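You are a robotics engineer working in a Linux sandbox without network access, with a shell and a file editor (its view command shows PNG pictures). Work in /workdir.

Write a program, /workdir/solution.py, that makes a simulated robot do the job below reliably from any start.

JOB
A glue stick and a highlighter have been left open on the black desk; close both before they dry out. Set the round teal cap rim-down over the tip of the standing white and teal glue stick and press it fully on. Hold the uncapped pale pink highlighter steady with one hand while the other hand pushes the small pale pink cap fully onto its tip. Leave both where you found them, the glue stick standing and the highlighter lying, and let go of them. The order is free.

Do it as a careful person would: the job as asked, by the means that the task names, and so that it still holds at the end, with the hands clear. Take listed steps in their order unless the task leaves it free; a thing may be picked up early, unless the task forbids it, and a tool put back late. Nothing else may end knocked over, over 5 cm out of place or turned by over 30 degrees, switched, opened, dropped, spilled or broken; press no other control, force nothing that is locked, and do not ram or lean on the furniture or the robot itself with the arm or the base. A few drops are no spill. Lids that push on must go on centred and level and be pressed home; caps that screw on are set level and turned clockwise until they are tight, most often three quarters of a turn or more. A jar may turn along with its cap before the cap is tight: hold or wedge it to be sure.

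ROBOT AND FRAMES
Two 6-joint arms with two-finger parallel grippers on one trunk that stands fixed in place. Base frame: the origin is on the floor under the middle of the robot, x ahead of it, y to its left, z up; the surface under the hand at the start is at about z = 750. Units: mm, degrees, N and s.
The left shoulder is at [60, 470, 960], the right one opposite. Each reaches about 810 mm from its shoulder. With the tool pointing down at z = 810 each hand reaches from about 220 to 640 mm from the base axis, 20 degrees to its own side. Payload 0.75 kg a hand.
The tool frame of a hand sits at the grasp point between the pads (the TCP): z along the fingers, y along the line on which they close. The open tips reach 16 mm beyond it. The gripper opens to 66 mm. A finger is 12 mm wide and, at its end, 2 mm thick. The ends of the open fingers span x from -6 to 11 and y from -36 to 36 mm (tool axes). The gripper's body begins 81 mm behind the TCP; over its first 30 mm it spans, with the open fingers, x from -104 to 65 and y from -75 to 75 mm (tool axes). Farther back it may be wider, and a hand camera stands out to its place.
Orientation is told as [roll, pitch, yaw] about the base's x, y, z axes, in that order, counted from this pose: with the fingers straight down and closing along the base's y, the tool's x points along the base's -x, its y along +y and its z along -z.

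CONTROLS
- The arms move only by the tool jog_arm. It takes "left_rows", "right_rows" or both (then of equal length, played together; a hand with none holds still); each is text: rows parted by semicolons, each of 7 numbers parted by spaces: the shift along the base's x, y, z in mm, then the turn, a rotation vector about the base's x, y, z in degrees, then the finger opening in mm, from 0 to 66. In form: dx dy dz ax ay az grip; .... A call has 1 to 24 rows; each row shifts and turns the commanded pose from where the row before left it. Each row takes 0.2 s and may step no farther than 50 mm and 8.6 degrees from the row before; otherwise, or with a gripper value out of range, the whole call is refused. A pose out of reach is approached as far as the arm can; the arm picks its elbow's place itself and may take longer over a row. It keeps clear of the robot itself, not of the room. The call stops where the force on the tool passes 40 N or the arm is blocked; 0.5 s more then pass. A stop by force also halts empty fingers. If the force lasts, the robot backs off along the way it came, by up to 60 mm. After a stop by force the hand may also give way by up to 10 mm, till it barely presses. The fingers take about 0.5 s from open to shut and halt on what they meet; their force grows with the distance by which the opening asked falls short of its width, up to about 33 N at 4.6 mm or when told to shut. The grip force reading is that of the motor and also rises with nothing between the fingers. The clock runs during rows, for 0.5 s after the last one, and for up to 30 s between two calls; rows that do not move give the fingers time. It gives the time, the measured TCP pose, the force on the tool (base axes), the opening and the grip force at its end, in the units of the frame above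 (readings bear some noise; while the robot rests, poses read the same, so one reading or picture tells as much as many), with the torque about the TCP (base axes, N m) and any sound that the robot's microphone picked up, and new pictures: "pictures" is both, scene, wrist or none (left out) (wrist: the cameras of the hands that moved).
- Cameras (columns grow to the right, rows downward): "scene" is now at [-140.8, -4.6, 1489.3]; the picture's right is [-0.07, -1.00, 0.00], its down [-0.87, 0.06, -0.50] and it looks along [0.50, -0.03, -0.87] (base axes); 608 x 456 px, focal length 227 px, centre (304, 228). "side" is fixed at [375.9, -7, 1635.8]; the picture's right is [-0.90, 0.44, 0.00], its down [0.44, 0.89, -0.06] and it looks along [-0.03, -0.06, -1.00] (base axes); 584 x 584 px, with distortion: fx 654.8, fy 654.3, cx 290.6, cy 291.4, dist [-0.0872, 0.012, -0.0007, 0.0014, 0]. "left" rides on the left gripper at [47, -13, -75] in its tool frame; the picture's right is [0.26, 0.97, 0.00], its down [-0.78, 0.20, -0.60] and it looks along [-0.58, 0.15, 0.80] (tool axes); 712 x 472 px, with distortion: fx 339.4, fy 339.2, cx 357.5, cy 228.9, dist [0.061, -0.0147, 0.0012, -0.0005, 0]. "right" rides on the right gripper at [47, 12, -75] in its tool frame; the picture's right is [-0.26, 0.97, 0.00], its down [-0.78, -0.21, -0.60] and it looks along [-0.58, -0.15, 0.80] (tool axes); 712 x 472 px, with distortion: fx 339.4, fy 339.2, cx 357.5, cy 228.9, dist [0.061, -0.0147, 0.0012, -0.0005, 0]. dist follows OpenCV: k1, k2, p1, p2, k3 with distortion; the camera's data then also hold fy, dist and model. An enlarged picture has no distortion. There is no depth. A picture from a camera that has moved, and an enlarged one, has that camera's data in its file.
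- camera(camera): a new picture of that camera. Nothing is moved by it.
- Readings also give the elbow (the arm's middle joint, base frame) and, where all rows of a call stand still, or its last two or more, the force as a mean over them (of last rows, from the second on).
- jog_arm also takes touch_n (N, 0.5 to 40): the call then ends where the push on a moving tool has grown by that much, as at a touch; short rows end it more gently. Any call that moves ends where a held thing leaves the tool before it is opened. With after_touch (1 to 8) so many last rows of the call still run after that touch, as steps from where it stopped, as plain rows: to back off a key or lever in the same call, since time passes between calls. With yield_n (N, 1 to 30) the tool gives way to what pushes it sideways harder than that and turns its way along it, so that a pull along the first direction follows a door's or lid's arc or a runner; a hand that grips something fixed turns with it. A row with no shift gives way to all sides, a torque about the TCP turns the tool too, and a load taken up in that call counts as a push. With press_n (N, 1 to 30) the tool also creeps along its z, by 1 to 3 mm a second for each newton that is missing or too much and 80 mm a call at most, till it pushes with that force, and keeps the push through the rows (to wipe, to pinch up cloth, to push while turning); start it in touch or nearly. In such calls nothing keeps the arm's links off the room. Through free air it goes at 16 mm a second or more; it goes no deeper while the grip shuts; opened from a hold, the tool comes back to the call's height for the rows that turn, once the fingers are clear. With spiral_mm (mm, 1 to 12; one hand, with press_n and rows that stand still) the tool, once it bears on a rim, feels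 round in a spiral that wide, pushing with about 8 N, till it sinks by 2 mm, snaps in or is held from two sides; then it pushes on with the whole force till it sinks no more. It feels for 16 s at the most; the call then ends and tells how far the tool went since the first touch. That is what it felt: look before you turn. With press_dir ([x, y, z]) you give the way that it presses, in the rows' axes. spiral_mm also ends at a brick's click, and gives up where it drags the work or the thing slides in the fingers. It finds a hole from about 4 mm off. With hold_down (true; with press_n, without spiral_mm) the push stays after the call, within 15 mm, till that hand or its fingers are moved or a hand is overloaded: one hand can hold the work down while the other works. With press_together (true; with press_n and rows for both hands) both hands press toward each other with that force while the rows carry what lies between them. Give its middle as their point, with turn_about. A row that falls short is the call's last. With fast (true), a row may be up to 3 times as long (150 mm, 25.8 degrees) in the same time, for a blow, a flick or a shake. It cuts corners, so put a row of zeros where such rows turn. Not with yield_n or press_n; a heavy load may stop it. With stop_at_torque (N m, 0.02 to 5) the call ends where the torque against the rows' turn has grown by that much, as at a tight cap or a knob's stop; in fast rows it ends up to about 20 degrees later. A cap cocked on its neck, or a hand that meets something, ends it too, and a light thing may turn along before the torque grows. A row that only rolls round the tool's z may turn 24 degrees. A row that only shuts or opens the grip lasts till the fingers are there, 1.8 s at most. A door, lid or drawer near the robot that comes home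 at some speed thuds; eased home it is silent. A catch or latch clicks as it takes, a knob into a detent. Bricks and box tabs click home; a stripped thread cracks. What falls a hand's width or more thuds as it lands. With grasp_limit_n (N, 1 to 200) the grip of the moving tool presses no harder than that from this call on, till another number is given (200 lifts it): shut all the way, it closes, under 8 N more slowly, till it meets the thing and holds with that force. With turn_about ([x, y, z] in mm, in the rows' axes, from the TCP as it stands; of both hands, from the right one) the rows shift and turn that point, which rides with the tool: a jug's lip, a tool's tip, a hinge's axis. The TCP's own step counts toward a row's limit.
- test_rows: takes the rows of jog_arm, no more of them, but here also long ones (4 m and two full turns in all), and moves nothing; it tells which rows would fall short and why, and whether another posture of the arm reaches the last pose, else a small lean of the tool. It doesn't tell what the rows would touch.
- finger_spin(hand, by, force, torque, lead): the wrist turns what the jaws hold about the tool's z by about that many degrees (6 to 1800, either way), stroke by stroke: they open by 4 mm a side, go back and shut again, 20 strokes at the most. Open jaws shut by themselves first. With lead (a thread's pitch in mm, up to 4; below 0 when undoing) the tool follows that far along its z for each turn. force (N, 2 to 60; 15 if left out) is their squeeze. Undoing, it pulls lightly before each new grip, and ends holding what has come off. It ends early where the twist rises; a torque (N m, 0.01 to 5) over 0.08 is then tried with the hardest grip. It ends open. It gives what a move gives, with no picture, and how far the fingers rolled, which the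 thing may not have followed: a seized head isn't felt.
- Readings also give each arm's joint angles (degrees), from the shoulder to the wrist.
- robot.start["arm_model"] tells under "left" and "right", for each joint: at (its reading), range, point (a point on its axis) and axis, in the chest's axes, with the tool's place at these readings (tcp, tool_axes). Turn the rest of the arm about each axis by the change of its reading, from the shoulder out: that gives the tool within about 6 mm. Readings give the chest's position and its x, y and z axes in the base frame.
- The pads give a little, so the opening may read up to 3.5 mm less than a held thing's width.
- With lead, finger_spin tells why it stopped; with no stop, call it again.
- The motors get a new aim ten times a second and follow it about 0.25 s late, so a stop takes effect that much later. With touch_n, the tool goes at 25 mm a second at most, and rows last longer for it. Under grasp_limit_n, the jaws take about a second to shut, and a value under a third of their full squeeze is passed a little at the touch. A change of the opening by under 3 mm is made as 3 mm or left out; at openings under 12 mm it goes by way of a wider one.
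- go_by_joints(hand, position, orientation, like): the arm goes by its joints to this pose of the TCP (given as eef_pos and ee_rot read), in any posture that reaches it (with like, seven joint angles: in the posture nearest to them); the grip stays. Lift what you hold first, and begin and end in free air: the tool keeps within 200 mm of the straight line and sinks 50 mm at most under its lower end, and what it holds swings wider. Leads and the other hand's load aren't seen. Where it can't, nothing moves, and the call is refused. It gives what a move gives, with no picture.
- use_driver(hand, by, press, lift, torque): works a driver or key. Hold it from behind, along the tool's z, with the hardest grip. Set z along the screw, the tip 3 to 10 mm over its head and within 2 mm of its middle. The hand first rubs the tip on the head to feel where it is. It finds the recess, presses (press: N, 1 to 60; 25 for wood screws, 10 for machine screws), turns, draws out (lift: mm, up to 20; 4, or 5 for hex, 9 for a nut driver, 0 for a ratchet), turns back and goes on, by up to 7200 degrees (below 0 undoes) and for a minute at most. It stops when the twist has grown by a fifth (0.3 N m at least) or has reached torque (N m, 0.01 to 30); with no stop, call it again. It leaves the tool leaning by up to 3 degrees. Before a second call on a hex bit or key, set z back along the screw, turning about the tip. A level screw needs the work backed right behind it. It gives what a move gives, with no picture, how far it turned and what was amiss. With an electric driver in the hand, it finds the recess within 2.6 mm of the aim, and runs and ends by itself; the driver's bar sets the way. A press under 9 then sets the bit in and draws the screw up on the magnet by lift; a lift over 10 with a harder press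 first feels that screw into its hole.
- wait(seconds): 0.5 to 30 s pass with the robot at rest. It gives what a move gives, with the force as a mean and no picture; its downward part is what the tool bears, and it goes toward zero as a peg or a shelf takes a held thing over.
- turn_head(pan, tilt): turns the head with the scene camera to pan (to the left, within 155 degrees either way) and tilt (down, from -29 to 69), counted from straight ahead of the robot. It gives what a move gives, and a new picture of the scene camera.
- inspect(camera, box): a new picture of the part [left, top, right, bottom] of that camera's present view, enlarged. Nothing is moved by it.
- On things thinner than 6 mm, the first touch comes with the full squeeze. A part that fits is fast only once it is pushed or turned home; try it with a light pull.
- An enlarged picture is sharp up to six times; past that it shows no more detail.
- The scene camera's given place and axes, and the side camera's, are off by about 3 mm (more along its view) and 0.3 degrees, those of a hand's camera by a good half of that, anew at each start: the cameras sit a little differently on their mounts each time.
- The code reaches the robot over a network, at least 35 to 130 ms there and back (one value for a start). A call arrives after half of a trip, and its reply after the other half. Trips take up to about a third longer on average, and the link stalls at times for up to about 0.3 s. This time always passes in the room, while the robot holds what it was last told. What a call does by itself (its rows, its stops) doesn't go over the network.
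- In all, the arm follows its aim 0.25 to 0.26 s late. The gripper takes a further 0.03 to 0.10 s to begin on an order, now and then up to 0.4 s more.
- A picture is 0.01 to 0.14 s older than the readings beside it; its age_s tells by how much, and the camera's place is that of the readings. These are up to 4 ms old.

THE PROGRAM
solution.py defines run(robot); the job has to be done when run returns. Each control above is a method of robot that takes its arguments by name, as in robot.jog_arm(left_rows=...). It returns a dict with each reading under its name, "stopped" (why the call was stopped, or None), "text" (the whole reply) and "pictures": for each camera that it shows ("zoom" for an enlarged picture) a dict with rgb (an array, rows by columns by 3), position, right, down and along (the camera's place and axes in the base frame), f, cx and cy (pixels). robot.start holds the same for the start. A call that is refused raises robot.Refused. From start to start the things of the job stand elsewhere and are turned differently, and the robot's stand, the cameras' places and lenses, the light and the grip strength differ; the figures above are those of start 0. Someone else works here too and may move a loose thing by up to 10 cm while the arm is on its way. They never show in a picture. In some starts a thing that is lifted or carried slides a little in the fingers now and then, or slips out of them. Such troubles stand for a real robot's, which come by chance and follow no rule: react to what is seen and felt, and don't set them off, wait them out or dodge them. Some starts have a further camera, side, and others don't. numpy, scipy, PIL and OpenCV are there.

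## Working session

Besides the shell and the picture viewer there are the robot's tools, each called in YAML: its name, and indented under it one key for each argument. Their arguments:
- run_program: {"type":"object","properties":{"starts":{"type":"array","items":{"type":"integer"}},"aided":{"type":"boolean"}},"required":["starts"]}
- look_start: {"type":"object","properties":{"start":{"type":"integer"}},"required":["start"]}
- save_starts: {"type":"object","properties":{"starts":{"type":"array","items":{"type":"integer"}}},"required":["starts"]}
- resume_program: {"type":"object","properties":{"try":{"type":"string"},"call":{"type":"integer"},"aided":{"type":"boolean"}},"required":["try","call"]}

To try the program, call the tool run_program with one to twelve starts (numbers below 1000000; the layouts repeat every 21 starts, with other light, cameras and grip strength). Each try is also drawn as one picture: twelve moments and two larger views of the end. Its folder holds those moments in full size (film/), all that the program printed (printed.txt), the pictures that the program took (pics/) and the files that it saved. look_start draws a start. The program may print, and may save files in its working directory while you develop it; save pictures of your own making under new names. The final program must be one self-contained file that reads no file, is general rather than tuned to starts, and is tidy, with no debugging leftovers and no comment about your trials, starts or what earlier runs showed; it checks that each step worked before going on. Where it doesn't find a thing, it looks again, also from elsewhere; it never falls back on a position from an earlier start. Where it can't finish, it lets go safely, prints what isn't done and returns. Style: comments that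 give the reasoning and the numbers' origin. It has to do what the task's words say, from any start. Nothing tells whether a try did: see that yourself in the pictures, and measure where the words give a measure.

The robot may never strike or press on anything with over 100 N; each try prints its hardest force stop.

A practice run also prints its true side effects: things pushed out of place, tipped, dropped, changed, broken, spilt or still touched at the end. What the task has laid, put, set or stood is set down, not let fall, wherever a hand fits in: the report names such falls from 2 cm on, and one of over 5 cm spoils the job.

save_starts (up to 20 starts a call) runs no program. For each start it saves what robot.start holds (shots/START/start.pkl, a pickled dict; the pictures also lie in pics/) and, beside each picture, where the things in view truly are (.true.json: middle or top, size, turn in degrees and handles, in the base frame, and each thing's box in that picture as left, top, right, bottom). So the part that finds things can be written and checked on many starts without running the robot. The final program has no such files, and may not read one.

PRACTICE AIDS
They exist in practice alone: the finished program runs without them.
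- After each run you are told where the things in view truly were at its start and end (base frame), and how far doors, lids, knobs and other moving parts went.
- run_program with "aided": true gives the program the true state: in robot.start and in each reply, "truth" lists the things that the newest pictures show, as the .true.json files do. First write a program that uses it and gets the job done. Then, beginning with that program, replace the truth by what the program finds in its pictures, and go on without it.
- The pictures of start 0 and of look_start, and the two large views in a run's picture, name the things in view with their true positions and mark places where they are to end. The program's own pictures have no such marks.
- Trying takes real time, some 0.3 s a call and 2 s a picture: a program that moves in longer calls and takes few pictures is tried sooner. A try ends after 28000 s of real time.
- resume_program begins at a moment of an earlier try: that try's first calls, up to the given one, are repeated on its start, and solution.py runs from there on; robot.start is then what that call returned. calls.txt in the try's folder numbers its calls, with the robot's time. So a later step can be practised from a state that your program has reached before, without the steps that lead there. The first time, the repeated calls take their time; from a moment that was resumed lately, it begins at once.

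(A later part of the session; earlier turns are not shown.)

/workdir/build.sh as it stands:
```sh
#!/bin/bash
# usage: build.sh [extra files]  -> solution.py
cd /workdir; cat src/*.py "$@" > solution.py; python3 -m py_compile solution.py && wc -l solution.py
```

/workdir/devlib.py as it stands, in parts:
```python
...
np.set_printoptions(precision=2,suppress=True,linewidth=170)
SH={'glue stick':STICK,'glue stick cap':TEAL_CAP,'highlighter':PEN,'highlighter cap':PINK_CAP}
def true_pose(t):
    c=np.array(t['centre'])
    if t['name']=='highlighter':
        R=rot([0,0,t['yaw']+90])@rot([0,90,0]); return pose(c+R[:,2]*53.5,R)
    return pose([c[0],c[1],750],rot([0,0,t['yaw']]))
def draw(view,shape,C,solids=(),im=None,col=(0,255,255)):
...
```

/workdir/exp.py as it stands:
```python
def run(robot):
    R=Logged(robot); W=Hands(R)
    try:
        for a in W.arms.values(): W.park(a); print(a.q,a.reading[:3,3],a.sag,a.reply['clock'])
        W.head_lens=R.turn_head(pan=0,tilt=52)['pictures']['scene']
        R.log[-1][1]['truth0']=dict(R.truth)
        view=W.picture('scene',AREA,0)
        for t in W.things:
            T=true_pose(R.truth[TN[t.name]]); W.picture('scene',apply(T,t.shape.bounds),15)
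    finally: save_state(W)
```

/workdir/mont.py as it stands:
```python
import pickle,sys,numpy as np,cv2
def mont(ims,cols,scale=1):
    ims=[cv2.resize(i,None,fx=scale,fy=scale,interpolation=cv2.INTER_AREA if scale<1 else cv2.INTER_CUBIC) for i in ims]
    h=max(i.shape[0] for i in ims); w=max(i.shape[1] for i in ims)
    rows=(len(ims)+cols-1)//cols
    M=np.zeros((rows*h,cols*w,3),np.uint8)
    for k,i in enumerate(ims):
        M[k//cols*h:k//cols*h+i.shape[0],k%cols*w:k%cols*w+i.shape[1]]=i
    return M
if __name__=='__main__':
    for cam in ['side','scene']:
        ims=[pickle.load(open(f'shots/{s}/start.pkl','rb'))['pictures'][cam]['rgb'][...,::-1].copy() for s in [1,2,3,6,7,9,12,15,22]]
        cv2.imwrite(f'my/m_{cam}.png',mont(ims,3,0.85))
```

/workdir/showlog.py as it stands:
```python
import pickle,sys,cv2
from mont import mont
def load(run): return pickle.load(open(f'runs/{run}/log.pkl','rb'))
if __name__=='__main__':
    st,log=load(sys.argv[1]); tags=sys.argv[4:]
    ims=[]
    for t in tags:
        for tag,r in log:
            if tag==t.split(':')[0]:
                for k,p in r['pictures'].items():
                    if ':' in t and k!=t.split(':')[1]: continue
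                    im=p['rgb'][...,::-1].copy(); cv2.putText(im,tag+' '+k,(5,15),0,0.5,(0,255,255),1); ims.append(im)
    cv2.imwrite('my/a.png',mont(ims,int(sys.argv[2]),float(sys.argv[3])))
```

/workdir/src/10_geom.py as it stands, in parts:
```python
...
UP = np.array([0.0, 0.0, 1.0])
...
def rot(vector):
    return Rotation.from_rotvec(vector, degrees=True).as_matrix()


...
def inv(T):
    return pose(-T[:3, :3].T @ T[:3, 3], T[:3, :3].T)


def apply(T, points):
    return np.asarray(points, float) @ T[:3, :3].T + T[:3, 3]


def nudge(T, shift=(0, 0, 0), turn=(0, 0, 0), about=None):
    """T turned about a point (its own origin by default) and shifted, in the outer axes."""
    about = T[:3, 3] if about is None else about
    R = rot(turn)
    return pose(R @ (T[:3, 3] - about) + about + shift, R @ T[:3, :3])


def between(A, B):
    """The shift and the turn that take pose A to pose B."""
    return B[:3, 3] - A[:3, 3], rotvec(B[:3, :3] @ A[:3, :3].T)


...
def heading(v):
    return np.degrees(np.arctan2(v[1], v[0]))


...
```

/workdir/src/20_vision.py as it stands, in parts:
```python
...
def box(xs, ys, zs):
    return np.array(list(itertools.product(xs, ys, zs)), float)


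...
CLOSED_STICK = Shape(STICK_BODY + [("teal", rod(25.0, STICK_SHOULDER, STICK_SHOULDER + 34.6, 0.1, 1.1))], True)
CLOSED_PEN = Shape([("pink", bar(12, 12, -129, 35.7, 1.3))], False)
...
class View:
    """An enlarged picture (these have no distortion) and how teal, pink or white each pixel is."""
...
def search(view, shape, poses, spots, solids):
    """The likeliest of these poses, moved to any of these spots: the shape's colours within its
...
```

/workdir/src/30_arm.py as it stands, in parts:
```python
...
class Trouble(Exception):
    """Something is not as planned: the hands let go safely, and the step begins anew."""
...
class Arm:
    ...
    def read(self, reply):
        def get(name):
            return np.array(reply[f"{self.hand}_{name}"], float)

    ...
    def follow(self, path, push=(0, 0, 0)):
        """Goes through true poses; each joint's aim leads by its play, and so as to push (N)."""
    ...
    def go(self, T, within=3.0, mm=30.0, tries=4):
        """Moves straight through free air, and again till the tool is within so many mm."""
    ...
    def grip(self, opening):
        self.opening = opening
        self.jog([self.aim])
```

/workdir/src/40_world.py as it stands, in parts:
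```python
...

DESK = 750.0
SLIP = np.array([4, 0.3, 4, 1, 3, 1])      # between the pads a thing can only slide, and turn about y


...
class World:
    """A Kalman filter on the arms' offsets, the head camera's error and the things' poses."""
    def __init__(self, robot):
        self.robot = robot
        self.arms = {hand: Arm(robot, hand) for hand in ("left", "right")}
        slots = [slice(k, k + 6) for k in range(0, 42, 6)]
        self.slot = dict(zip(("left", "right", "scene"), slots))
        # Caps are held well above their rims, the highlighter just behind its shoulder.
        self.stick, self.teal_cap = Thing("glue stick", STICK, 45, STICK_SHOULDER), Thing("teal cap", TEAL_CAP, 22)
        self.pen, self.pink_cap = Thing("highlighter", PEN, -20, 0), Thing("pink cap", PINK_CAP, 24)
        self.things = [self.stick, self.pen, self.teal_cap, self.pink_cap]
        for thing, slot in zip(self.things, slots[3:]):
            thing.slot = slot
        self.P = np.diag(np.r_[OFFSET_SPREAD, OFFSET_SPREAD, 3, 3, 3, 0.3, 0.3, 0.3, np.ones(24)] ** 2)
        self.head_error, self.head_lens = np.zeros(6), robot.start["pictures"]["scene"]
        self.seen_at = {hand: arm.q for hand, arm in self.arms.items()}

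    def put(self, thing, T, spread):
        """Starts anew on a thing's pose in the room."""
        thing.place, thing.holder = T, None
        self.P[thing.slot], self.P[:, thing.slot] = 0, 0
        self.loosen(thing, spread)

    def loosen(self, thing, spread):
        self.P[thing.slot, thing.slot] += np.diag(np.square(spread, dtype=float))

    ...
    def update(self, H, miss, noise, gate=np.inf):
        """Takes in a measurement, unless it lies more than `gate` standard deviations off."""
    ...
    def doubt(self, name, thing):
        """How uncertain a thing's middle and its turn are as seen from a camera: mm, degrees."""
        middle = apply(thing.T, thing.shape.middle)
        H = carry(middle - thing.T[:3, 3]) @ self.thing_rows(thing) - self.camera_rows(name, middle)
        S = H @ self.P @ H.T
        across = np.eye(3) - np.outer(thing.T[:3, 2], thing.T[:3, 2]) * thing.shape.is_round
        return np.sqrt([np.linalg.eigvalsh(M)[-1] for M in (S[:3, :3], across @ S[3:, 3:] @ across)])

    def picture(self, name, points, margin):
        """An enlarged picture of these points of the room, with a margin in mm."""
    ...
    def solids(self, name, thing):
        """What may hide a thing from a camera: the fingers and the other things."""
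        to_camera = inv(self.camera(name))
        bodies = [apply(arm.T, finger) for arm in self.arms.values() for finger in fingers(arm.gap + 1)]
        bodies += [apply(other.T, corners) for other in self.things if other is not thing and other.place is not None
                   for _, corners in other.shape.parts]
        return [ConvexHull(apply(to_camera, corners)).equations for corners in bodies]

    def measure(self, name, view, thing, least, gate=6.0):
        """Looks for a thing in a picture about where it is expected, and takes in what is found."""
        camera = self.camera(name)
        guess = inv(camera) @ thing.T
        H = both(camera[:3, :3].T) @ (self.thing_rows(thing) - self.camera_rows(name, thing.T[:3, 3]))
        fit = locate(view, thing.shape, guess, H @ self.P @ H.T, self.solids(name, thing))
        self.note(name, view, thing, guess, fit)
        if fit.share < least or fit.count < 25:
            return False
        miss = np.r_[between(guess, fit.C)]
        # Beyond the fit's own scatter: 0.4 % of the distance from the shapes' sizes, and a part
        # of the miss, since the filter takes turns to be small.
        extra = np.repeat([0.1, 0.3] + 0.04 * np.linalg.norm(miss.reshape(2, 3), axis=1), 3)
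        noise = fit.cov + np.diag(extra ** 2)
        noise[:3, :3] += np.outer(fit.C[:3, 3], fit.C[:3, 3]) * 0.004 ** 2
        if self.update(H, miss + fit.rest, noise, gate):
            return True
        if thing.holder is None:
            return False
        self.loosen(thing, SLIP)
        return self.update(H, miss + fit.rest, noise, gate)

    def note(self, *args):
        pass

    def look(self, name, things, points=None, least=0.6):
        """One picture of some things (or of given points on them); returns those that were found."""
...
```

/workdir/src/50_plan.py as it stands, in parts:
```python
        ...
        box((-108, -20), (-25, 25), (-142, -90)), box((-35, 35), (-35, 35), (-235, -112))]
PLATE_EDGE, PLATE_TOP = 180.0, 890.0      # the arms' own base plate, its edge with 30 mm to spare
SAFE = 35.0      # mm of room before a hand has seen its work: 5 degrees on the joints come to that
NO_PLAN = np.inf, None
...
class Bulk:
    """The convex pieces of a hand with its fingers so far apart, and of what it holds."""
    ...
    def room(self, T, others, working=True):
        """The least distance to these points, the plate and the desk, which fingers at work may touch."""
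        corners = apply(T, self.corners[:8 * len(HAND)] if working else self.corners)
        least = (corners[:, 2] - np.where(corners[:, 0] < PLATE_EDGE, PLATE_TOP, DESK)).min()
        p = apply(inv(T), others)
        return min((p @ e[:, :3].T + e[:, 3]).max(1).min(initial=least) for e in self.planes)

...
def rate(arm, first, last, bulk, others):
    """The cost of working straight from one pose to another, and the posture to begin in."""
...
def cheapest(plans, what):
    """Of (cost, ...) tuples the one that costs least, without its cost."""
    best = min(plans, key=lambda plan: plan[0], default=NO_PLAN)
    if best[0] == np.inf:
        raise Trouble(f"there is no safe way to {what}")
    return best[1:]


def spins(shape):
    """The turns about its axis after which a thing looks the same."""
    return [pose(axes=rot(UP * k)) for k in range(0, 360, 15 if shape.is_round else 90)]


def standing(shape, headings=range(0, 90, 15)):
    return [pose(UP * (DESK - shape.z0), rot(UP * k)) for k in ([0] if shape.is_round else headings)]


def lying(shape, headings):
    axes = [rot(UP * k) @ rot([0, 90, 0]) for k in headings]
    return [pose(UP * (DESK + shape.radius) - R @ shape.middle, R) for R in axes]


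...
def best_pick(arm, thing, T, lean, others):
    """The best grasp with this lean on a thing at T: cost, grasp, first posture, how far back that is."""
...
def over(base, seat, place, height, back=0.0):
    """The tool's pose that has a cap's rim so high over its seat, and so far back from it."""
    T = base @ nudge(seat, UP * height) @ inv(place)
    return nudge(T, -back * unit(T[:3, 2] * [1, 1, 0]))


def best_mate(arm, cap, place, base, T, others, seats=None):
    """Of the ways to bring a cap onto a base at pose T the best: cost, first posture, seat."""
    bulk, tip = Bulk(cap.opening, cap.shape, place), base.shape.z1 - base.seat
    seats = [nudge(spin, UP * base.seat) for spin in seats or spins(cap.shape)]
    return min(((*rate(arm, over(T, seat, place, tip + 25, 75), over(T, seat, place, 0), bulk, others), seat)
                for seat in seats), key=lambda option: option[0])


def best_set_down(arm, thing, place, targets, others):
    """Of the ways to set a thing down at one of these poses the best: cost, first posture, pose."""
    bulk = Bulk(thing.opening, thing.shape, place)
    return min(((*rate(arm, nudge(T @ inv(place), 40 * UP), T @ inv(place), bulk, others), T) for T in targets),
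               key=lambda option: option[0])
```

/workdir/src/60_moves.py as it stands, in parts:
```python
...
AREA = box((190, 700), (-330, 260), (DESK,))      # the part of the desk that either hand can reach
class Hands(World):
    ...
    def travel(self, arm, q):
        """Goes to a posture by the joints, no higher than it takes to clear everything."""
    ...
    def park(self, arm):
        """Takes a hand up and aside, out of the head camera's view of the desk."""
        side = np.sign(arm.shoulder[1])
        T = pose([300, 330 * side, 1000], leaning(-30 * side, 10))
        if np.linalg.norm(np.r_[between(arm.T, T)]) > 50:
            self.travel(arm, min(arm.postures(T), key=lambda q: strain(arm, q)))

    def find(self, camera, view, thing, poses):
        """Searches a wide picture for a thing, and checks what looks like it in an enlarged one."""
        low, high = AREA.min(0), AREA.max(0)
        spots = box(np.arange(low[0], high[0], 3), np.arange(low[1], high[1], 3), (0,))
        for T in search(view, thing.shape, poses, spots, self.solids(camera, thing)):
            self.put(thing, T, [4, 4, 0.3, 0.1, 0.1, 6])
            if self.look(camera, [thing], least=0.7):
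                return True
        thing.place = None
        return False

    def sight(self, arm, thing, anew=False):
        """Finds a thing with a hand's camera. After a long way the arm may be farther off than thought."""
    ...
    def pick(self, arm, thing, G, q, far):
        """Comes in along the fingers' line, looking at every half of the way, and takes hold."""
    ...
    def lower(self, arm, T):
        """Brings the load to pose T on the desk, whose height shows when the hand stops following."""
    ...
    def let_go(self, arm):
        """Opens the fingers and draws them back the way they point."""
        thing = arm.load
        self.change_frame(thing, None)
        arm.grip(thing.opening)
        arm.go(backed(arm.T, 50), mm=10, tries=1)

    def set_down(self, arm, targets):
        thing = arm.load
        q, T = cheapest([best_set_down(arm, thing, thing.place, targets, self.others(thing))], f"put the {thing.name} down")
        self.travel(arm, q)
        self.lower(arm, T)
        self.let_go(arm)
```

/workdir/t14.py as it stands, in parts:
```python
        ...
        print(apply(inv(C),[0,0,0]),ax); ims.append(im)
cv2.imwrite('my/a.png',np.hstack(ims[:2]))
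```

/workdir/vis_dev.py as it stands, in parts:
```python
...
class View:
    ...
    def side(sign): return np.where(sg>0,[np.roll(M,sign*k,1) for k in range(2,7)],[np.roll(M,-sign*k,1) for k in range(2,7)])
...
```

```bash
cd /workdir && cat > src/70_job.py <<'E'


# ---------------------------------------------------------------- the job

CAP_LEANS = (25, 33, 41, 50)      # steeper, the arms fall short; flatter, their wrists are straight
PEN_LEANS = (90, 82, 98)
TRIES = 6


class Job(Hands):
    def __init__(self, robot):
        super().__init__(robot)
        self.caps = {self.stick: self.teal_cap, self.pen: self.pink_cap}
        self.closed = set()
        self.home = {}      # where each thing was found

    def survey(self):
        """Finds the things anew: with the head camera, and from over the desk with a hand's."""
        for arm in self.arms.values():
            self.park(arm)
        wanted = [thing for thing in self.things if thing not in map(self.caps.get, self.closed)]
        for thing in self.things:
            thing.place = None
        self.head_lens = self.robot.turn_head(pan=0, tilt=52)["pictures"]["scene"]
        view = self.picture("scene", AREA, 0)
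        for thing in wanted:
            flat = lying(thing.shape, range(0, 360, 5 if thing is self.pen else 15))
            for poses in [flat] if thing is self.pen else [standing(thing.shape), flat]:
                if self.find("scene", view, thing, poses):
                    break
            if thing.place is not None and not thing.taken:
                self.home[thing] = thing.T

    def need(self, *things):
        for thing in things:
            if thing.place is None:
                raise Trouble(f"the {thing.name} is nowhere to be seen")

    def bare_spots(self):
        """Places on the desk between those where the things were found: it is bare there."""
        places = [apply(T, thing.shape.middle) * [1, 1, 0] for thing, T in self.home.items()]
        spots = []
        for a, b in itertools.combinations(places, 2):
            for spot in np.linspace(a, b, 9):
                if all(np.linalg.norm(spot - other) > 30 for other in spots):
                    spots.append(spot)
        return spots

    def cap_on(self, arm, base, seats=None):
        """Brings the cap in this hand over its base, feels it on and presses it home."""
        cap, tip = arm.load, base.shape.z1 - base.seat
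        q, seat = cheapest([best_mate(arm, cap, cap.place, base, base.T, self.others(cap, base), seats)],
                           f"bring the {cap.name} to the {base.name}")

        def aim(height, back=0.0, aside=(0, 0, 0)):
            return over(base.T, nudge(seat, aside), cap.place, height, back)

        def rim(cameras=(arm.hand,)):
            """Where the cap's rim is from its seat. A touch may have moved the base a little."""
            near = np.vstack([apply(cap.T, cap.shape.bounds), apply(base.T @ seat, box((-9, 9), (-9, 9), (-25, tip)))])
            self.loosen(base, [0.2, 0.2, 0.1, 0.15, 0.15, 0.1])
            for camera in cameras:
                self.look(camera, [cap, base], near)
            return apply(inv(base.T), cap.T[:3, 3]) - seat[:3, 3]

        cameras = (arm.hand, base.holder.hand) if base.holder else (arm.hand,)
        self.travel(arm, q)
        for height, back in ((25, 75), (18, 25)):
            self.loosen(cap, SLIP / 5)
            arm.go(aim(tip + height, back), 3, 15)
            self.sight(arm, base, back > 50)
        height, arm.heard_snap = tip + 5, False
        for peck in range(12):
            # The fit is some 0.7 mm wide. If the cap keeps catching, the pictures are off by more
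            # than that: try round about, in a widening spiral.
            aside = rot(UP * 137 * peck) @ [0.4 * np.sqrt(max(0, peck - 2)), 0, 0]
            for _ in range(4):
                arm.go(aim(height + 4, aside=aside), 0.7, 8, tries=2)
                at = rim(cameras)
                if np.linalg.norm((at - aside)[:2]) < 1:
                    break
            sag, heights = arm.sag, [np.inf, np.inf, np.inf, at[2]]
            while heights[-1] > 3 and heights[-4] - heights[-1] > 2 and not arm.heard_snap:
                arm.go(aim(max(heights[-1] - 4, 0), aside=aside), tries=1)
                heights.append(rim()[2])
            height = heights[-1]
            if height <= 3 or arm.heard_snap:
                break
            arm.sag = sag
            arm.follow([nudge(arm.T, 5 * base.T[:3, 2])])
        else:
            raise Trouble(f"the {cap.name} does not go onto the {base.name}")
        for newtons in (5, 9, 13, 17, 21, 25, 29):
            if arm.heard_snap:
                break
            arm.follow([aim(0)] * 2, -newtons * base.T[:3, 2])
            height = rim()[2]
        if not arm.heard_snap:
            raise Trouble(f"the {cap.name} does not snap home")
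        arm.follow([aim(0)])
        self.closed.add(base)
        base.shape = CLOSED_STICK if base is self.stick else CLOSED_PEN
        self.let_go(arm)
        cap.place = None

    def close_glue(self):
        cap, stick = self.teal_cap, self.stick
        self.need(cap, stick)
        plans = []
        for arm, lean in itertools.product(self.arms.values(), CAP_LEANS):
            cost, G, *way = best_pick(arm, cap, cap.T, lean, self.others(cap))
            if cost < np.inf:
                cost += best_mate(arm, cap, inv(G), stick, stick.T, self.others(cap, stick))[0]
                plans.append((cost, arm, G, *way))
        arm, *way = cheapest(plans, "take the teal cap")
        self.pick(arm, cap, *way)
        self.cap_on(arm, stick)

    def stand_plans(self, holder, capper, pen_place, cap_place):
        """Ways to hold the highlighter upright on the desk, with the cap coming at it from the side."""
        pen, cap = self.pen, self.pink_cap
        others, bulk = self.others(pen, cap), Bulk(12, pen.shape, pen_place)
        facing = heading(inv(pen_place)[:3, 2])      # the fingers' direction in the highlighter's frame
        for spot, turn in itertools.product(self.bare_spots(), (0, -20, 20)):
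            T = nudge(standing(pen.shape, [heading(spot - holder.shoulder) + turn - facing])[0], spot)
            cost, q = rate(holder, nudge(T @ inv(pen_place), 40 * UP), T @ inv(pen_place), bulk, others)
            if cost < np.inf:
                across = [spin for spin in spins(cap.shape)
                          if abs(np.cos(np.radians(heading((spin @ inv(cap_place))[:3, 2]) - facing))) < 0.7]
                # At the stand the hand is not guided by sight, so it wants the full room.
                cost += (max(0, SAFE + 15 - bulk.room(T @ inv(pen_place), others)) / 10) ** 2
                yield cost + best_mate(capper, cap, cap_place, pen, T, others, across)[0], q, T, across

    def close_highlighter(self):
        cap, pen = self.pink_cap, self.pen
        self.need(cap, pen)
        plans = []
        for holder, capper in itertools.permutations(self.arms.values()):
            pen_cost, *pen_way = min((best_pick(holder, pen, pen.T, lean, self.others(pen, cap)) for lean in PEN_LEANS),
                                     key=lambda plan: plan[0])
            for lean in CAP_LEANS if pen_cost < np.inf else ():
                cost, *cap_way = best_pick(capper, cap, cap.T, lean, self.others(cap))
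                if cost < np.inf:
                    cost += min((plan[0] for plan in self.stand_plans(holder, capper, inv(pen_way[0]), inv(cap_way[0]))),
                                default=np.inf)
                    plans.append((cost + pen_cost, holder, capper, pen_way, cap_way))
        holder, capper, pen_way, cap_way = cheapest(plans, "take the highlighter and its cap")
        self.pick(capper, cap, *cap_way)
        self.park(capper)
        self.pick(holder, pen, *pen_way)
        q, T, across = cheapest(self.stand_plans(holder, capper, pen.place, cap.place), "stand the highlighter up")
        self.travel(holder, q)
        self.look("scene", [pen])
        self.lower(holder, T)
        self.cap_on(capper, pen, across)
        self.park(capper)
        self.put_back(holder)

    def put_back(self, arm):
        """Sets the load down where it was taken from."""
        T, offset = arm.load.taken
        self.set_down(arm, [T], offset)

    def recover(self):
        for arm in sorted(self.arms.values(), key=lambda arm: arm.load is self.pen):
            if arm.load:
                self.put_back(arm)
            else:
                arm.grip(45)
            self.park(arm)

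    def open_steps(self):
        steps = [(self.stick not in self.closed, self.close_glue, "the glue stick is not closed"),
                 (self.pen not in self.closed, self.close_highlighter, "the highlighter is not closed")]
        return [step[1:] for step in steps if step[0]]

    def work(self):
        tried = []
        while True:
            self.survey()
            steps = [step for step, _ in self.open_steps() if tried.count(step) < TRIES]
            if not steps:
                break
            tried.append(steps[0])
            try:
                steps[0]()
            except Trouble as trouble:
                print(f"Starting the step anew: {trouble}.")
                self.recover()
        for _, fault in self.open_steps():
            print(f"Not done: {fault}.")


def run(robot):
    Job(robot).work()
E
python3 - <<'E'
s=open('/workdir/src/60_moves.py').read()
s=s[:s.index("    def set_down(")]+'''    def set_down(self, arm, targets, offset=None):
        """Sets the load down at one of these poses. `offset` is the arm's, if it has been there before."""
        thing = arm.load
        q, T = cheapest([best_set_down(arm, thing, thing.place, targets, self.others(thing))], f"put the {thing.name} down")
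        self.travel(arm, q)
        if offset is not None:
            arm.offset = offset
        self.lower(arm, T)
        self.let_go(arm)
'''
open('/workdir/src/60_moves.py','w').write(s)
s=open('/workdir/src/40_world.py').read()
s=s.replace('''        return [ConvexHull(apply(to_camera, corners)).equations for corners in bodies]''','''        return [ConvexHull(apply(to_camera, corners)).equations for corners in bodies + [PLATE]]''')
s=s.replace("DESK = 750.0\n","DESK = 750.0\nPLATE = box((-100, 150), (-600, 600), (870, 890))      # the arms' own base plate, measured in pictures\n")
s=s.replace("the fingers and the other things.","the fingers, the other things, the base plate.")
open('/workdir/src/40_world.py','w').write(s)
s=open('/workdir/src/50_plan.py').read()
s=s.replace("PLATE_EDGE, PLATE_TOP = 180.0, 890.0      # the arms' own base plate, its edge with 30 mm to spare\n","")
s=s.replace("np.where(corners[:, 0] < PLATE_EDGE, PLATE_TOP, DESK)","np.where(corners[:, 0] < PLATE[-1, 0] + SAFE, PLATE[-1, 2], DESK)")
open('/workdir/src/50_plan.py','w').write(s)
E
cat > t15.py <<'E'
from devlib import *
ims=[]
for run in sys.argv[1:]:
    st,log=load(run)
    class Fake: start=st
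    W=Job(Fake); k=[i for i,(t,r) in enumerate(log) if r['call'][0]=='turn_head'][0]
    tr={t['name']:t for t in st['truth']}; tr.update(log[k][1].get('truth0',{}))
    for a in W.arms.values(): a.read(log[k][1])
    W.head_lens=log[k][1]['pictures']['scene']; v=View(log[k+1][1]['pictures']['zoom']); im=v.rgb[...,::-1].astype(np.uint8).copy()
    TN={'glue stick':'glue stick','teal cap':'glue stick cap','highlighter':'highlighter','pink cap':'highlighter cap'}
    spots=box(np.arange(190,700,3),np.arange(-330,260,3),(0,))
    for j,t in enumerate(W.things):
        t0=time.time(); poses=lying(t.shape,range(0,360,5)) if t is W.pen else standing(t.shape)
        c=search(v,t.shape,poses,spots,W.solids('scene',t)); Tt=true_pose(tr[TN[t.name]])
        print(run,t.name,'%.1fs'%(time.time()-t0),'f %.0f dark %.0f'%(v.f,v.dark),[np.r_[(T[:2,3]-Tt[:2,3]),round(between(Tt,T)[1][2])] for T in c])
        if c:
            W.put(t,c[0],[4,4,.3,.1,.1,6]); im=draw(v,t.shape,inv(v.T)@c[0],(),im)
    ims.append(im)
cv2.imwrite('my/a.png',mont(ims,2,1.0))
E
python3 t15.py 018_start1 018_start2
```

```text
018_start1 glue stick 0.1s f 810 dark 36 [array([  0.,   4., -95.]), array([ 12.,   4., -95.])]
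018_start1 highlighter 1.6s f 810 dark 36 [array([2., 3., 0.]), array([11., 12.,  0.]), array([-88.66, -87.66, 180.  ])]
018_start1 teal cap 1.2s f 810 dark 36 [array([  2.,   3., 135.]), array([-10.,   0., 135.]), array([ 14.,   6., 135.])]
018_start1 pink cap 1.4s f 810 dark 36 [array([  3.,   5., 165.]), array([ -21., -217.,  150.]), array([  15.,    2., -165.])]
018_start2 glue stick 0.1s f 812 dark 31 [array([  1.,   3., 123.]), array([ 13.,   3., 123.]), array([ 25.,   3., 123.])]
018_start2 highlighter 1.4s f 812 dark 31 [array([6., 2., 0.]), array([-84.66, -88.66, 180.  ]), array([15., 11.,  0.])]
018_start2 teal cap 1.4s f 812 dark 31 [array([  3.,   3., 135.]), array([-12.,   3., 135.]), array([ 15.,   3., 135.])]
018_start2 pink cap 1.3s f 812 dark 31 [array([  4.,   4., 165.]), array([ -8.,   4., 135.]), array([ -20., -218.,  165.])]
```

View /workdir/my/a.png

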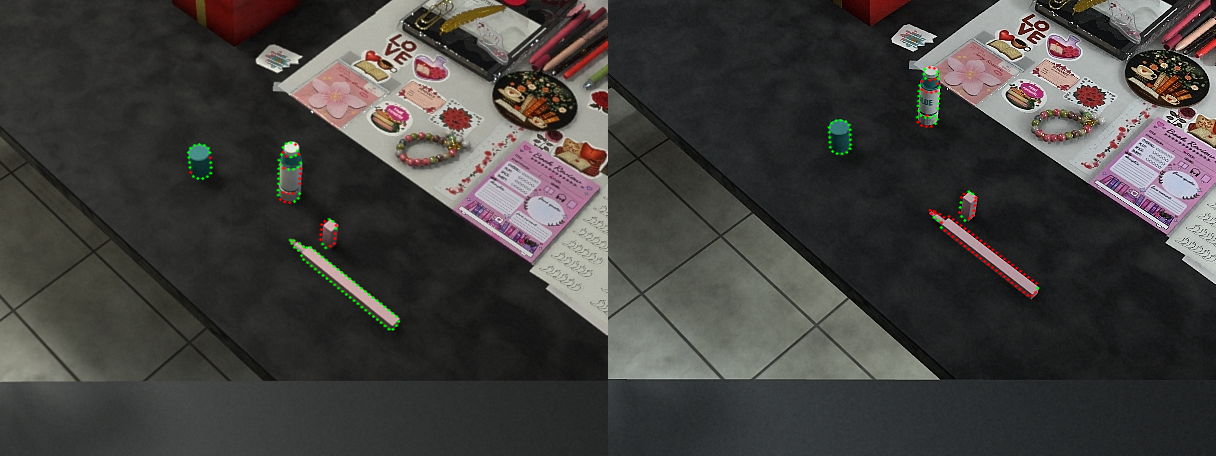

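```bash
cd /workdir && sed -i 's/self.put(thing, T, \[4, 4, 0.3, 0.1, 0.1, 6\])/self.put(thing, T, [4, 4, 0.3, 0.1, 0.1, 10])/' src/60_moves.py && cat > dev_run.py <<'E'


# ---- development wrapper
import pickle, time, traceback, functools
np.set_printoptions(precision=1,suppress=True,linewidth=220)
LOG=[]; CUR={}
def dlog(*a):
    R=CUR['R']; LOG.append('#%d '%len(R.log)+' '.join(str(v) for v in a))
class Logged:
    def __init__(s,robot):
        s._r=robot; s.start=robot.start; s.Refused=robot.Refused; s.log=[]; s.truth={t['name']:t for t in robot.start.get('truth',[])}
    def __getattr__(s,name):
        f=getattr(s._r,name)
        def call(**kw):
            r=f(**kw); r['call']=(name,kw); s.log.append(('',r))
            for t in r.get('truth',[]) or []: s.truth[t['name']]=t
            if r.get('heard') or r.get('stopped'): dlog('!!',r.get('heard'),r.get('stopped'))
            return r
        return call
TN={'glue stick':'glue stick','teal cap':'glue stick cap','highlighter':'highlighter','pink cap':'highlighter cap'}
_locate=locate; _measure=World.measure
def locate(view,shape,guess,spread,solids):
    fit=_locate(view,shape,guess,spread,solids); CUR['fit']=(guess,spread,solids,fit); return fit
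def dev_measure(self,name,view,thing,*a,**k):
    d=self.doubt(name,thing); ok=_measure(self,name,view,thing,*a,**k); guess,spread,so,fit=CUR['fit']; R=CUR['R']; r=R.log[-1][1]
    r.setdefault('fits',[]).append(dict(thing=thing.name,cam=name,shape=thing.shape.parts,guess=guess,spread=spread,C=fit.C,share=fit.share,count=fit.count,solids=so,cov=fit.cov,ok=ok,held=thing.holder and thing.holder.hand))
    s,t=between(guess,fit.C); tr=[t_ for t_ in r.get('truth') or [] if t_['name']==TN[thing.name]]
    dlog('   ',name[0],'%-11s %s %.2f n%d'%(thing.name,'ok' if ok else 'NO',fit.share,fit.count),s,t,'doubt',d,*(('err',apply(thing.T,thing.shape.middle)-tr[0]['centre'],'tilt',tr[0].get('tilt')) if tr else ()))
    return ok
World.measure=dev_measure
def trace(cls,name,after=None):
    f=getattr(cls,name)
    @functools.wraps(f)
    def g(self,*a,**k):
        if not after: dlog('>',name,*[getattr(v,'hand',None) or v.name for v in a if hasattr(v,'hand') or hasattr(v,'name')])
        r=f(self,*a,**k)
        if after: after(self,*a,**k)
        return r
    setattr(cls,name,g)
for n in ('survey','pick','travel','lower','let_go','cap_on','close_glue','close_highlighter','recover','put_back','shift'):
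    if hasattr(Job,n): trace(Job,n)
def after_follow(s,path,push=None):
    extra=''
    W=CUR['W']
    for base,cap in W.caps.items():
        if cap.holder is s and base.place is not None:
            p=apply(inv(base.T),cap.T[:3,3])-[0,0,base.seat]
            if np.linalg.norm(p)<45: extra='rim %s'%p
    dlog(' ',s.hand[0],'go',s.T[:3,3],'err',np.r_[between(path[-1],s.T)],'F',s.force,'gap',s.gap,extra,'push %s'%push if push is not None else '')
trace(Arm,'follow',after_follow)
trace(Arm,'swing_to',lambda s,q: dlog(' ',s.hand[0],'swung',s.T[:3,3],'q',s.q,'off',s.offset,'t',s.reply['clock']))
trace(Arm,'grip',lambda s,o: dlog(' ',s.hand[0],'grip',o,'gap',s.gap,s.reply[s.hand+'_gripper_force']))
_print=print
def print(*a): dlog('PRINT',*a); _print('#%d'%len(CUR['R'].log),*a)
def run(robot):
    R=CUR['R']=Logged(robot); t0=time.time()
    try:
        CUR['W']=Job(R); CUR['W'].work()
    except Exception: print(traceback.format_exc()[-700:])
    finally:
        open('dev.txt','w').write('\n'.join(LOG)+'\n'); pickle.dump((R.start,R.log),open('log.pkl','wb'))
        _print('real %.0fs cpu %.0fs'%(time.time()-t0,time.process_time()))
E
python3 - <<'E'
s=open('/workdir/src/40_world.py').read()
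s=s.replace("        self.note(name, view, thing, guess, fit)\n","").replace('''    def note(self, *args):
        pass

''','')
open('/workdir/src/40_world.py','w').write(s)
E
./build.sh dev_run.py
```

```text
1210 solution.py
```

run_program:
  starts: [1]
  aided: true

```text
start 1: the program ran to its end; ended at 95 s after 100 calls; force stops 0; side effects: highlighter was pushed out of place; highlighter is still touched; highlighter/cap is still touched; picture: runs/019_start1/film.png
truly, at the start (base frame, mm): glue stick middle [454.0, -28.0, 791.0], turned 95.0 degrees; highlighter middle [329.0, -81.0, 756.0], turned -45.0 degrees; glue stick cap middle [488.0, 78.0, 767.0], turned -135.0 degrees; highlighter cap middle [382.0, -71.0, 768.0], turned -135.0 degrees; review notepad middle [443.0, -305.0, 752.0], turned -134.0 degrees; bead bracelet middle [520.0, -200.0, 755.0], turned -135.0 degrees; flower ruler middle [513.0, -266.0, 751.0], turned -134.0 degrees; chilli sticker sheet middle [367.0, -395.0, 750.0], its own corners [[345.0, -289.0, 750.0], [260.0, -377.0, 751.0], [389.0, -501.0, 750.0], [474.0, -413.0, 750.0]], 100% lying open; reading sticker middle [574.0, -158.0, 750.0], turned -135.0 degrees; tube cap middle [351.0, -457.0, 764.0], turned 42.0 degrees; bouquet sticker middle [573.0, -241.0, 750.0], turned -135.0 degrees; blossom note pack middle [626.0, -104.0, 751.0], turned -135.0 degrees; eye patch sachet middle [272.0, -463.0, 754.0], turned -130.0 degrees; dark rose sticker middle [540.0, -349.0, 750.0], turned -135.0 degrees; cushion sticker middle [511.0, -387.0, 750.0], turned -135.0 degrees; library card sticker middle [613.0, -203.0, 750.0], turned -135.0 degrees
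truly, at the end (base frame, mm): glue stick middle [455.0, -28.0, 791.0], turned 95.0 degrees; highlighter middle [334.0, -76.0, 926.0], turned -45.0 degrees; highlighter cap middle [299.0, 323.0, 1021.0], turned -120.0 degrees; glue stick cap middle [455.0, -28.0, 830.0], turned -138.0 degrees; bead bracelet middle [520.0, -200.0, 755.0], turned -135.0 degrees; reading sticker middle [574.0, -158.0, 750.0], turned -135.0 degrees; blossom note pack middle [626.0, -104.0, 751.0], turned -135.0 degrees; flower ruler middle [513.0, -266.0, 751.0], turned -134.0 degrees; review notepad middle [443.0, -305.0, 752.0], turned -134.0 degrees; bouquet sticker middle [573.0, -241.0, 750.0], turned -135.0 degrees; library card sticker middle [613.0, -203.0, 750.0], turned -135.0 degrees; coffee sticker middle [669.0, -146.0, 751.0], turned -135.0 degrees; torn sticker middle [684.0, -16.0, 750.0], turned -123.0 degrees; chilli sticker sheet middle [367.0, -395.0, 750.0], its own corners [[345.0, -289.0, 750.0], [260.0, -377.0, 751.0], [389.0, -501.0, 750.0], [474.0, -413.0, 750.0]], 100% lying open; dark rose sticker middle [540.0, -349.0, 750.0], turned -135.0 degrees; potion sticker middle [667.0, -220.0, 750.0], turned -135.0 degrees
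truly, parts that move: tweezer arm turns from 0 (shut) to 3 (open) degrees: -0 at the start, -0 to -0 on the way, -0 at the end
#99 Starting the step anew: the right arm cannot get there: it found no way there; nothing moved.
#99 n.py", line 1120, in recover
    self.put_back(arm)
    ~~~~~~~~~~~~~^^^^^
  File "solution.py", line 1184, in g
    r=f(self,*a,**k)
  File "solution.py", line 1115, in put_back
    self.set_down(arm, [T], offset)
    ~~~~~~~~~~~~~^^^^^^^^^^^^^^^^^^
  File "solution.py", line 948, in set_down
    q, T = cheapest([best_set_down(arm, thing, thing.place, targets, self.others(thing))], f"put the {thing.name} down")
           ~~~~~~~~^^^^^^^^^^^^^^^^^^^^^^^^^^^^^^^^^^^^^^^^^^^^^^^^^^^^^^^^^^^^^^^^^^^^^^^^^^^^^^^^^^^^^^^^^^^^^^^^^^^^^
  File "solution.py", line 786, in cheapest
    raise Trouble(f"there is no safe way to {what}")
<run_path>.Trouble: there is no safe way to put the pink cap down

real 128s cpu 19s
```

```bash
cd /workdir && cut -c1-170 runs/019_start1/dev.txt | sed 's/  */ /g' | sed -n '1,200p' | awk 'NR<=62 || NR>100'
```

```text
#0 > survey
#0 > travel left
#1 l go [332.8 120.4 982.7] err [-0. -0.1 -0. 0. 0. -0.1] F [-3.3 3.9 -2.5] gap 65.9 
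#2 l swung [300.1 328.4 993.6] q [ 30.6 -19. 122.8 -0.1 67.8 0.6] off [0. 0. 0. 0. 0. 0.] t 2.4
#2 > travel right
#3 r go [ 308.6 -174.2 1062.9] err [ 0.1 0.1 -0.2 0.1 -0.1 -0.1] F [2.6 4. 2.9] gap 65.9 
#4 r swung [ 300.9 -329.4 993.8] q [ 30.3 -19.1 122.9 -0.1 67.8 0.3] off [0. 0. 0. 0. 0. 0.] t 4.8
#7 s glue stick ok 0.88 n228 [ 1. -1.3 0. ] [0.2 1.6 2.3] doubt [6.9 0.3] err [ 0.3 3.5 -0. ] tilt 0
#8 s highlighter ok 0.97 n288 [-0.5 1.1 -2.7] [-0.9 0.1 0.2] doubt [10.6 10. ] err [1.2 3.3 0. ] tilt 90
#9 s teal cap ok 0.94 n94 [-0.4 1. -1.2] [-0.1 0.2 0.3] doubt [4.8 0.2]
#10 s pink cap ok 0.93 n73 [ 1.3 1.5 -2.4] [ -0.3 -8.6 -11.1] doubt [ 4.6 10. ] err [ 1.4 3.9 -0.1] tilt 0
#10 > close_glue
#10 > pick left teal cap
#10 > travel left
#11 l go [300.4 330.6 992.9] err [ 0.3 1.5 -0.1 -0.1 -0.3 0.1] F [12.3 -8.3 3.7] gap 45.0 
#12 l swung [456.3 116.6 863.4] q [41.1 27.6 92.8 2.8 35.8 -5.8] off [0. 0. 0. 0. 0. 0.] t 16.5
#13 l go [460.3 110.4 868. ] err [ 0.3 -0.6 -0.4 -0. -0.3 -0. ] F [-12.1 12.8 1.2] gap 45.0 
#14 l teal cap ok 0.97 n197 [-0.6 -8.7 -1.5] [ 2.3 -0.6 0.3] doubt [30.8 4.6] err [1.7 3.4 0.3] tilt 0
#15 l go [471.9 96.2 825.5] err [-2.5 -0.7 -0.3 -0.2 -0.2 -0.1] F [-12.4 11.8 3.3] gap 45.0 
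#16 l go [474.4 94.2 826.5] err [-0. -2.7 0.7 -0.1 -0.3 -0.4] F [-13.4 12.6 2.4] gap 45.0 
#17 l go [476.5 97.9 826.1] err [2.1 1.1 0.3 0.1 0.1 0.3] F [-10. 7.3 -0.5] gap 45.0 
#18 l go [476.5 97.5 826.2] err [ 2.1 0.7 0.4 -0. 0. 0.3] F [ 0. 2.2 -3.1] gap 45.0 
#19 l teal cap ok 0.97 n198 [-1.2 -0.2 2.8] [ 1.2 0.8 -0.2] doubt [3.2 0.9] err [2.3 2.9 0.3] tilt 0
#20 l go [481.8 89.6 800.5] err [-0.5 0.8 -2.7 -0.1 -0. 0. ] F [-13. 13.7 4.2] gap 45.0 
#21 l go [480.9 89.5 799.7] err [-1.5 0.7 -3.5 0.4 0.4 -0. ] F [-9.4 10.1 -2.1] gap 45.0 
#22 l go [481.7 89.2 800.3] err [-0.7 0.4 -2.9 0.2 0.2 -0.2] F [ 11.4 -10.9 -7.1] gap 45.0 
#23 l go [483.8 88.2 803.9] err [ 1.5 -0.6 0.7 -0.4 -0.5 -0.1] F [ 16.6 -13. -7. ] gap 45.0 
#24 l teal cap ok 0.97 n198 [-0.9 0.3 0.5] [ 0.4 0.9 -0.3] doubt [2.3 0.7] err [2.6 2.7 0.3] tilt 0
#25 l go [489.6 82.4 777.4] err [-1.4 2.1 -0.3 0.2 -0.1 0.2] F [-12.8 13.5 4.4] gap 45.0 
#26 l go [492. 80.1 778.3] err [ 1. -0.1 0.5 -0. -0.3 0.1] F [-15.2 13.2 4.7] gap 45.0 
#27 l teal cap ok 0.93 n199 [-0.6 0.8 0.3] [ 1.2 -4.7 2.6] doubt [2.3 0.6] err [2.7 2.5 0.3] tilt 0
#28 l grip 0 gap 23.7 32.2
#29 l teal cap ok 0.81 n190 [ 0.6 -0.6 -1. ] [ 0.6 3.2 -1.6] doubt [2.1 2. ] err [3.3 2.4 0.8] tilt 0
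#29 > cap_on left glue stick
#29 > travel left
#30 l go [493.9 75.1 893.5] err [ 1.4 -4.5 -6.5 0.1 0.5 -0.5] F [-1.8 0.8 -9.3] gap 23.7 
#31 l swung [409.2 25.5 899. ] q [53.8 31.8 78.6 -6.8 47.8 13.7] off [-0.5 -1.6 2.6 0.6 -3.7 -1.7] t 32.3
#32 l go [402.2 26.9 885. ] err [-2.1 0.8 -0. 0.1 -0.2 0.3] F [ 12.1 -15.1 -1.2] gap 23.7 
#33 l teal cap ok 0.80 n192 [ 0. -0.1 -0.1] [ 0.6 -0.7 0.4] doubt [1. 0.9] err [ 5.2 3.5 -1.2] tilt 0
#33 l glue stick ok 0.99 n71 [4.1 1.8 0.3] [ 0. 1.5 -1.1] doubt [6.3 0.9] err [2.7 2.4 0. ] tilt 0
#34 l go [436.2 -5.8 875.9] err [-3.8 3.2 -2.2 -0.1 0.3 0. ] F [-14.3 19.2 -0.4] gap 23.7 
#35 l go [439.4 -9.8 878.6] err [-0.6 -0.9 0.5 -0.3 0.1 0.1] F [-14.9 21. 0.1] gap 23.7 
#36 l teal cap ok 0.77 n191 [ 0. -0.1 0.1] [ 1. -4.6 2.4] doubt [1. 0.9] err [ 3.8 0.6 -0.7] tilt 0
#36 l glue stick ok 0.90 n286 [-0.9 1.2 2.3] [-0.3 -0.8 0.4] doubt [5.1 1. ] err [ 2.8 2.2 -0. ] tilt 0
#37 l go [459.1 -26.2 868.6] err [ 1.3 0.3 -0.5 0.1 0.2 0.1] F [-18. 21.4 0.2] gap 23.7 rim [ 1.2 0.4 28.7] 
#38 l go [459.1 -28.1 870.6] err [ 1.3 -1.6 1.5 -0.1 -0.2 -0.1] F [-9.2 12.8 -4.7] gap 23.7 rim [ 1.4 -1.6 30.7] 
#39 l teal cap ok 0.86 n191 [-0. 0. -0.2] [-0.2 2.8 -1.5] doubt [0.5 0.7] err [ 3.4 1.2 -0.5] tilt 1
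#39 l glue stick ok 0.95 n233 [-0.7 0.2 1.5] [ 0.1 0.5 -0.2] doubt [3.6 0.6] err [ 3.1 1.8 -0. ] tilt 0
#40 l go [458.6 -28.1 871.5] err [ 0.4 -1. 2.4 -0.1 -0.1 -0.1] F [ 10.4 -15.5 0.7] gap 23.7 rim [ 0.5 -1.1 31.6] 
#41 l go [458.9 -26.8 867.8] err [ 0.7 0.3 -1.3 -0.1 -0.1 -0.2] F [ 14. -19.5 0.2] gap 23.7 rim [ 0.8 0.3 27.9] 
#42 l teal cap ok 0.84 n192 [0. 0. 0.1] [-1.2 9.6 -5.1] doubt [0.4 0.6] err [ 2.9 1.7 -0.7] tilt 1
#42 l glue stick ok 0.95 n232 [-0.1 -0.5 -0. ] [ 0.2 0.4 -0.1] doubt [1.3 0.4] err [ 3.2 1.6 -0. ] tilt 0
#43 l go [458.5 -27. 860.8] err [ 0.2 0.3 -3.6 -0. 0.1 0.2] F [-0.1 1.3 4.5] gap 23.7 rim [ 0.2 0.3 20.9] 
#44 l teal cap ok 0.81 n191 [-0. -0. 0.1] [-0.3 3.4 -1.8] doubt [0.3 0.5] err [3.5 2.3 0.1] tilt 1
#44 l glue stick ok 0.95 n202 [0.1 0.2 0.2] [ 0.2 -0.8 0.5] doubt [1.5 0.4] err [ 3.3 1.6 -0. ] tilt 0
#45 l go [456.9 -26.8 852.1] err [-1.4 0.5 -4.7 -0. -0. -0.1] F [ 3. -4. 5.1] gap 23.7 rim [-1.4 0.5 12.2] 
#46 l teal cap ok 0.66 n192 [0. 0. 0.2] [ 0.1 -0. -0. ] doubt [0.3 0.4] err [ 3.2 1.4 -0.1] tilt 1
#46 l glue stick ok 0.95 n178 [-0.2 -0.2 -0.4] [ 0.5 -0.2 0.2] doubt [1.8 0.4] err [ 3.3 1.5 -0. ] tilt 0
#47 l go [456.8 -25.7 843.2] err [-1.5 1.8 -5.5 0.5 0.3 -0.1] F [-16.1 20.4 1.6] gap 23.7 rim [-1.6 2. 3.3] 
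#48 l teal cap ok 0.76 n189 [ 0. 0. -0.3] [ 0.6 -3.8 1.9] doubt [0.3 0.4] err [ 3. 1.7 -0.1] tilt 0
#48 l glue stick ok 0.92 n183 [ 0.3 -0.7 -1.2] [-0.3 3.7 -2. ] doubt [1.5 0.4] err [ 4.3 0.6 -0. ] tilt 0
#49 l go [459.3 -28.5 843. ] err [ 1. -1.1 2.7 -0.4 -0.3 0. ] F [-4.9 7.3 5.5] gap 23.7 rim [ 1.2 -1.2 3.1] 
#80 l pink cap ok 0.78 n125 [0.1 0.3 0.8] [-0. -0.3 0.2] doubt [2.2 2. ] err [2. 2.1 0.1] tilt 0
#80 > travel left
#81 l go [388.8 -73. 894.2] err [ 2.8 -3.4 -5.8 0.3 0.1 -0.1] F [-0.1 1.2 -9. ] gap 10.9 
#82 l swung [ 304.5 323.1 1022.6] q [ 30.7 -19.1 116.1 -0.6 74.1 3.9] off [-0.5 -1.6 2.9 1.8 -3.5 -4.3] t 78.5
#82 > pick right highlighter
#82 > travel right
#83 r go [ 298.5 -331.1 995.4] err [-0.4 -0.3 0.1 -0. 0.1 -0. ] F [ 6.3 4.8 -2. ] gap 32.0 
#84 r swung [344. -69.5 863.8] q [55.3 28.9 87.1 -1.8 57.1 11. ] off [0. 0. 0. 0. 0. 0.] t 81.1
#85 r go [348.7 -61.4 867. ] err [ 1.8 2.7 -0.9 0.2 -0.1 0. ] F [-10.8 -16.5 -0.3] gap 32.0 
#86 r highlighter ok 0.99 n204 [-3.4 -1. 5. ] [-1.3 -1. -2.3] doubt [30.5 6.2] err [3. 2.2 0. ] tilt 90
#87 r go [351.2 -59.9 824. ] err [-0.3 -0.4 2.8 0.2 -0. 0. ] F [3.5 3.6 4.9] gap 32.0 
#88 r highlighter ok 0.96 n231 [ 0.1 1.6 -2.5] [ 0.7 -0.5 -0.1] doubt [4.4 1.5] err [3.1 2.4 0. ] tilt 90
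#89 r go [352. -61.1 790.8] err [-2. -4.2 -5.8 -0.7 0.1 0.1] F [ -9. -15.4 4.8] gap 32.0 
#90 r go [355.7 -55.6 795.2] err [ 1.7 1.2 -1.3 0.3 -0.2 -0.2] F [-6.7 -8.8 -4.1] gap 32.0 
#91 r go [355.7 -55.7 795.7] err [ 1.7 1.1 -0.9 0.1 -0.2 -0.1] F [ 5.5 8. -6.7] gap 32.0 
#92 r go [353.9 -55.6 795.2] err [-0.1 1.2 -1.4 0. -0.2 0.1] F [10.6 14.7 -6.5] gap 32.0 
#93 r highlighter ok 0.98 n223 [ 0.6 0.3 -1. ] [0.5 0.1 0.3] doubt [2.3 1. ] err [3.2 2.5 0. ] tilt 90
#94 r go [354.2 -56.1 768.8] err [-2.6 -2.1 -0. -0.4 0.5 0.1] F [ -9.8 -14. 4.6] gap 32.0 
#95 r go [357. -53.4 768. ] err [ 0.1 0.7 -0.8 -0.1 0.3 -0.2] F [-10.4 -14.3 4.2] gap 32.0 
#96 r highlighter ok 0.95 n209 [-0.3 0.1 0.1] [0.4 0.1 0.2] doubt [1.9 0.9] err [3.2 2.5 0. ] tilt 90
#97 r grip 0 gap 10.9 33.2
#98 r highlighter ok 0.93 n188 [-1.6 0.3 0.4] [0.1 0. 1. ] doubt [2.8 2.1] err [3.1 2.1 0.1] tilt 90
#98 > travel right
#99 r go [361.8 -47.8 938. ] err [ 4. 4.7 -2. 0.2 -0.2 0.1] F [-1.6 -1.9 -9.7] gap 10.9 
#99 PRINT Starting the step anew: the right arm cannot get there: it found no way there; nothing moved.
#99 > recover
#99 > put_back left
#99 PRINT n.py", line 1120, in recover
 self.put_back(arm)
 ~~~~~~~~~~~~~^^^^^
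 File "solution.py", line 1184, in g
 r=f(self,*a,**k)
 File "solution.py", line 1115, in put_back
 self.set_down(arm, [T], offset)
 ~~~~~~~~~~~~~^^^^^^^^^^^^^^^^^^
 File "solution.py", line 948, in set_down
 q, T = cheapest([best_set_down(arm, thing, thing.place, targets, self.others(thing))], f"put the {thing.name} down")
 ~~~~~~~~^^^^^^^^^^^^^^^^^^^^^^^^^^^^^^^^^^^^^^^^^^^^^^^^^^^^^^^^^^^^^^^^^^^^^^^^^^^^^^^^^^^^^^^^^^^^^^^^^^^^^
 File "solution.py", line 786, in cheapest
 raise Trouble(f"there is no safe way to {what}")
<run_path>.Trouble: there is no safe way to put the pink cap down
```

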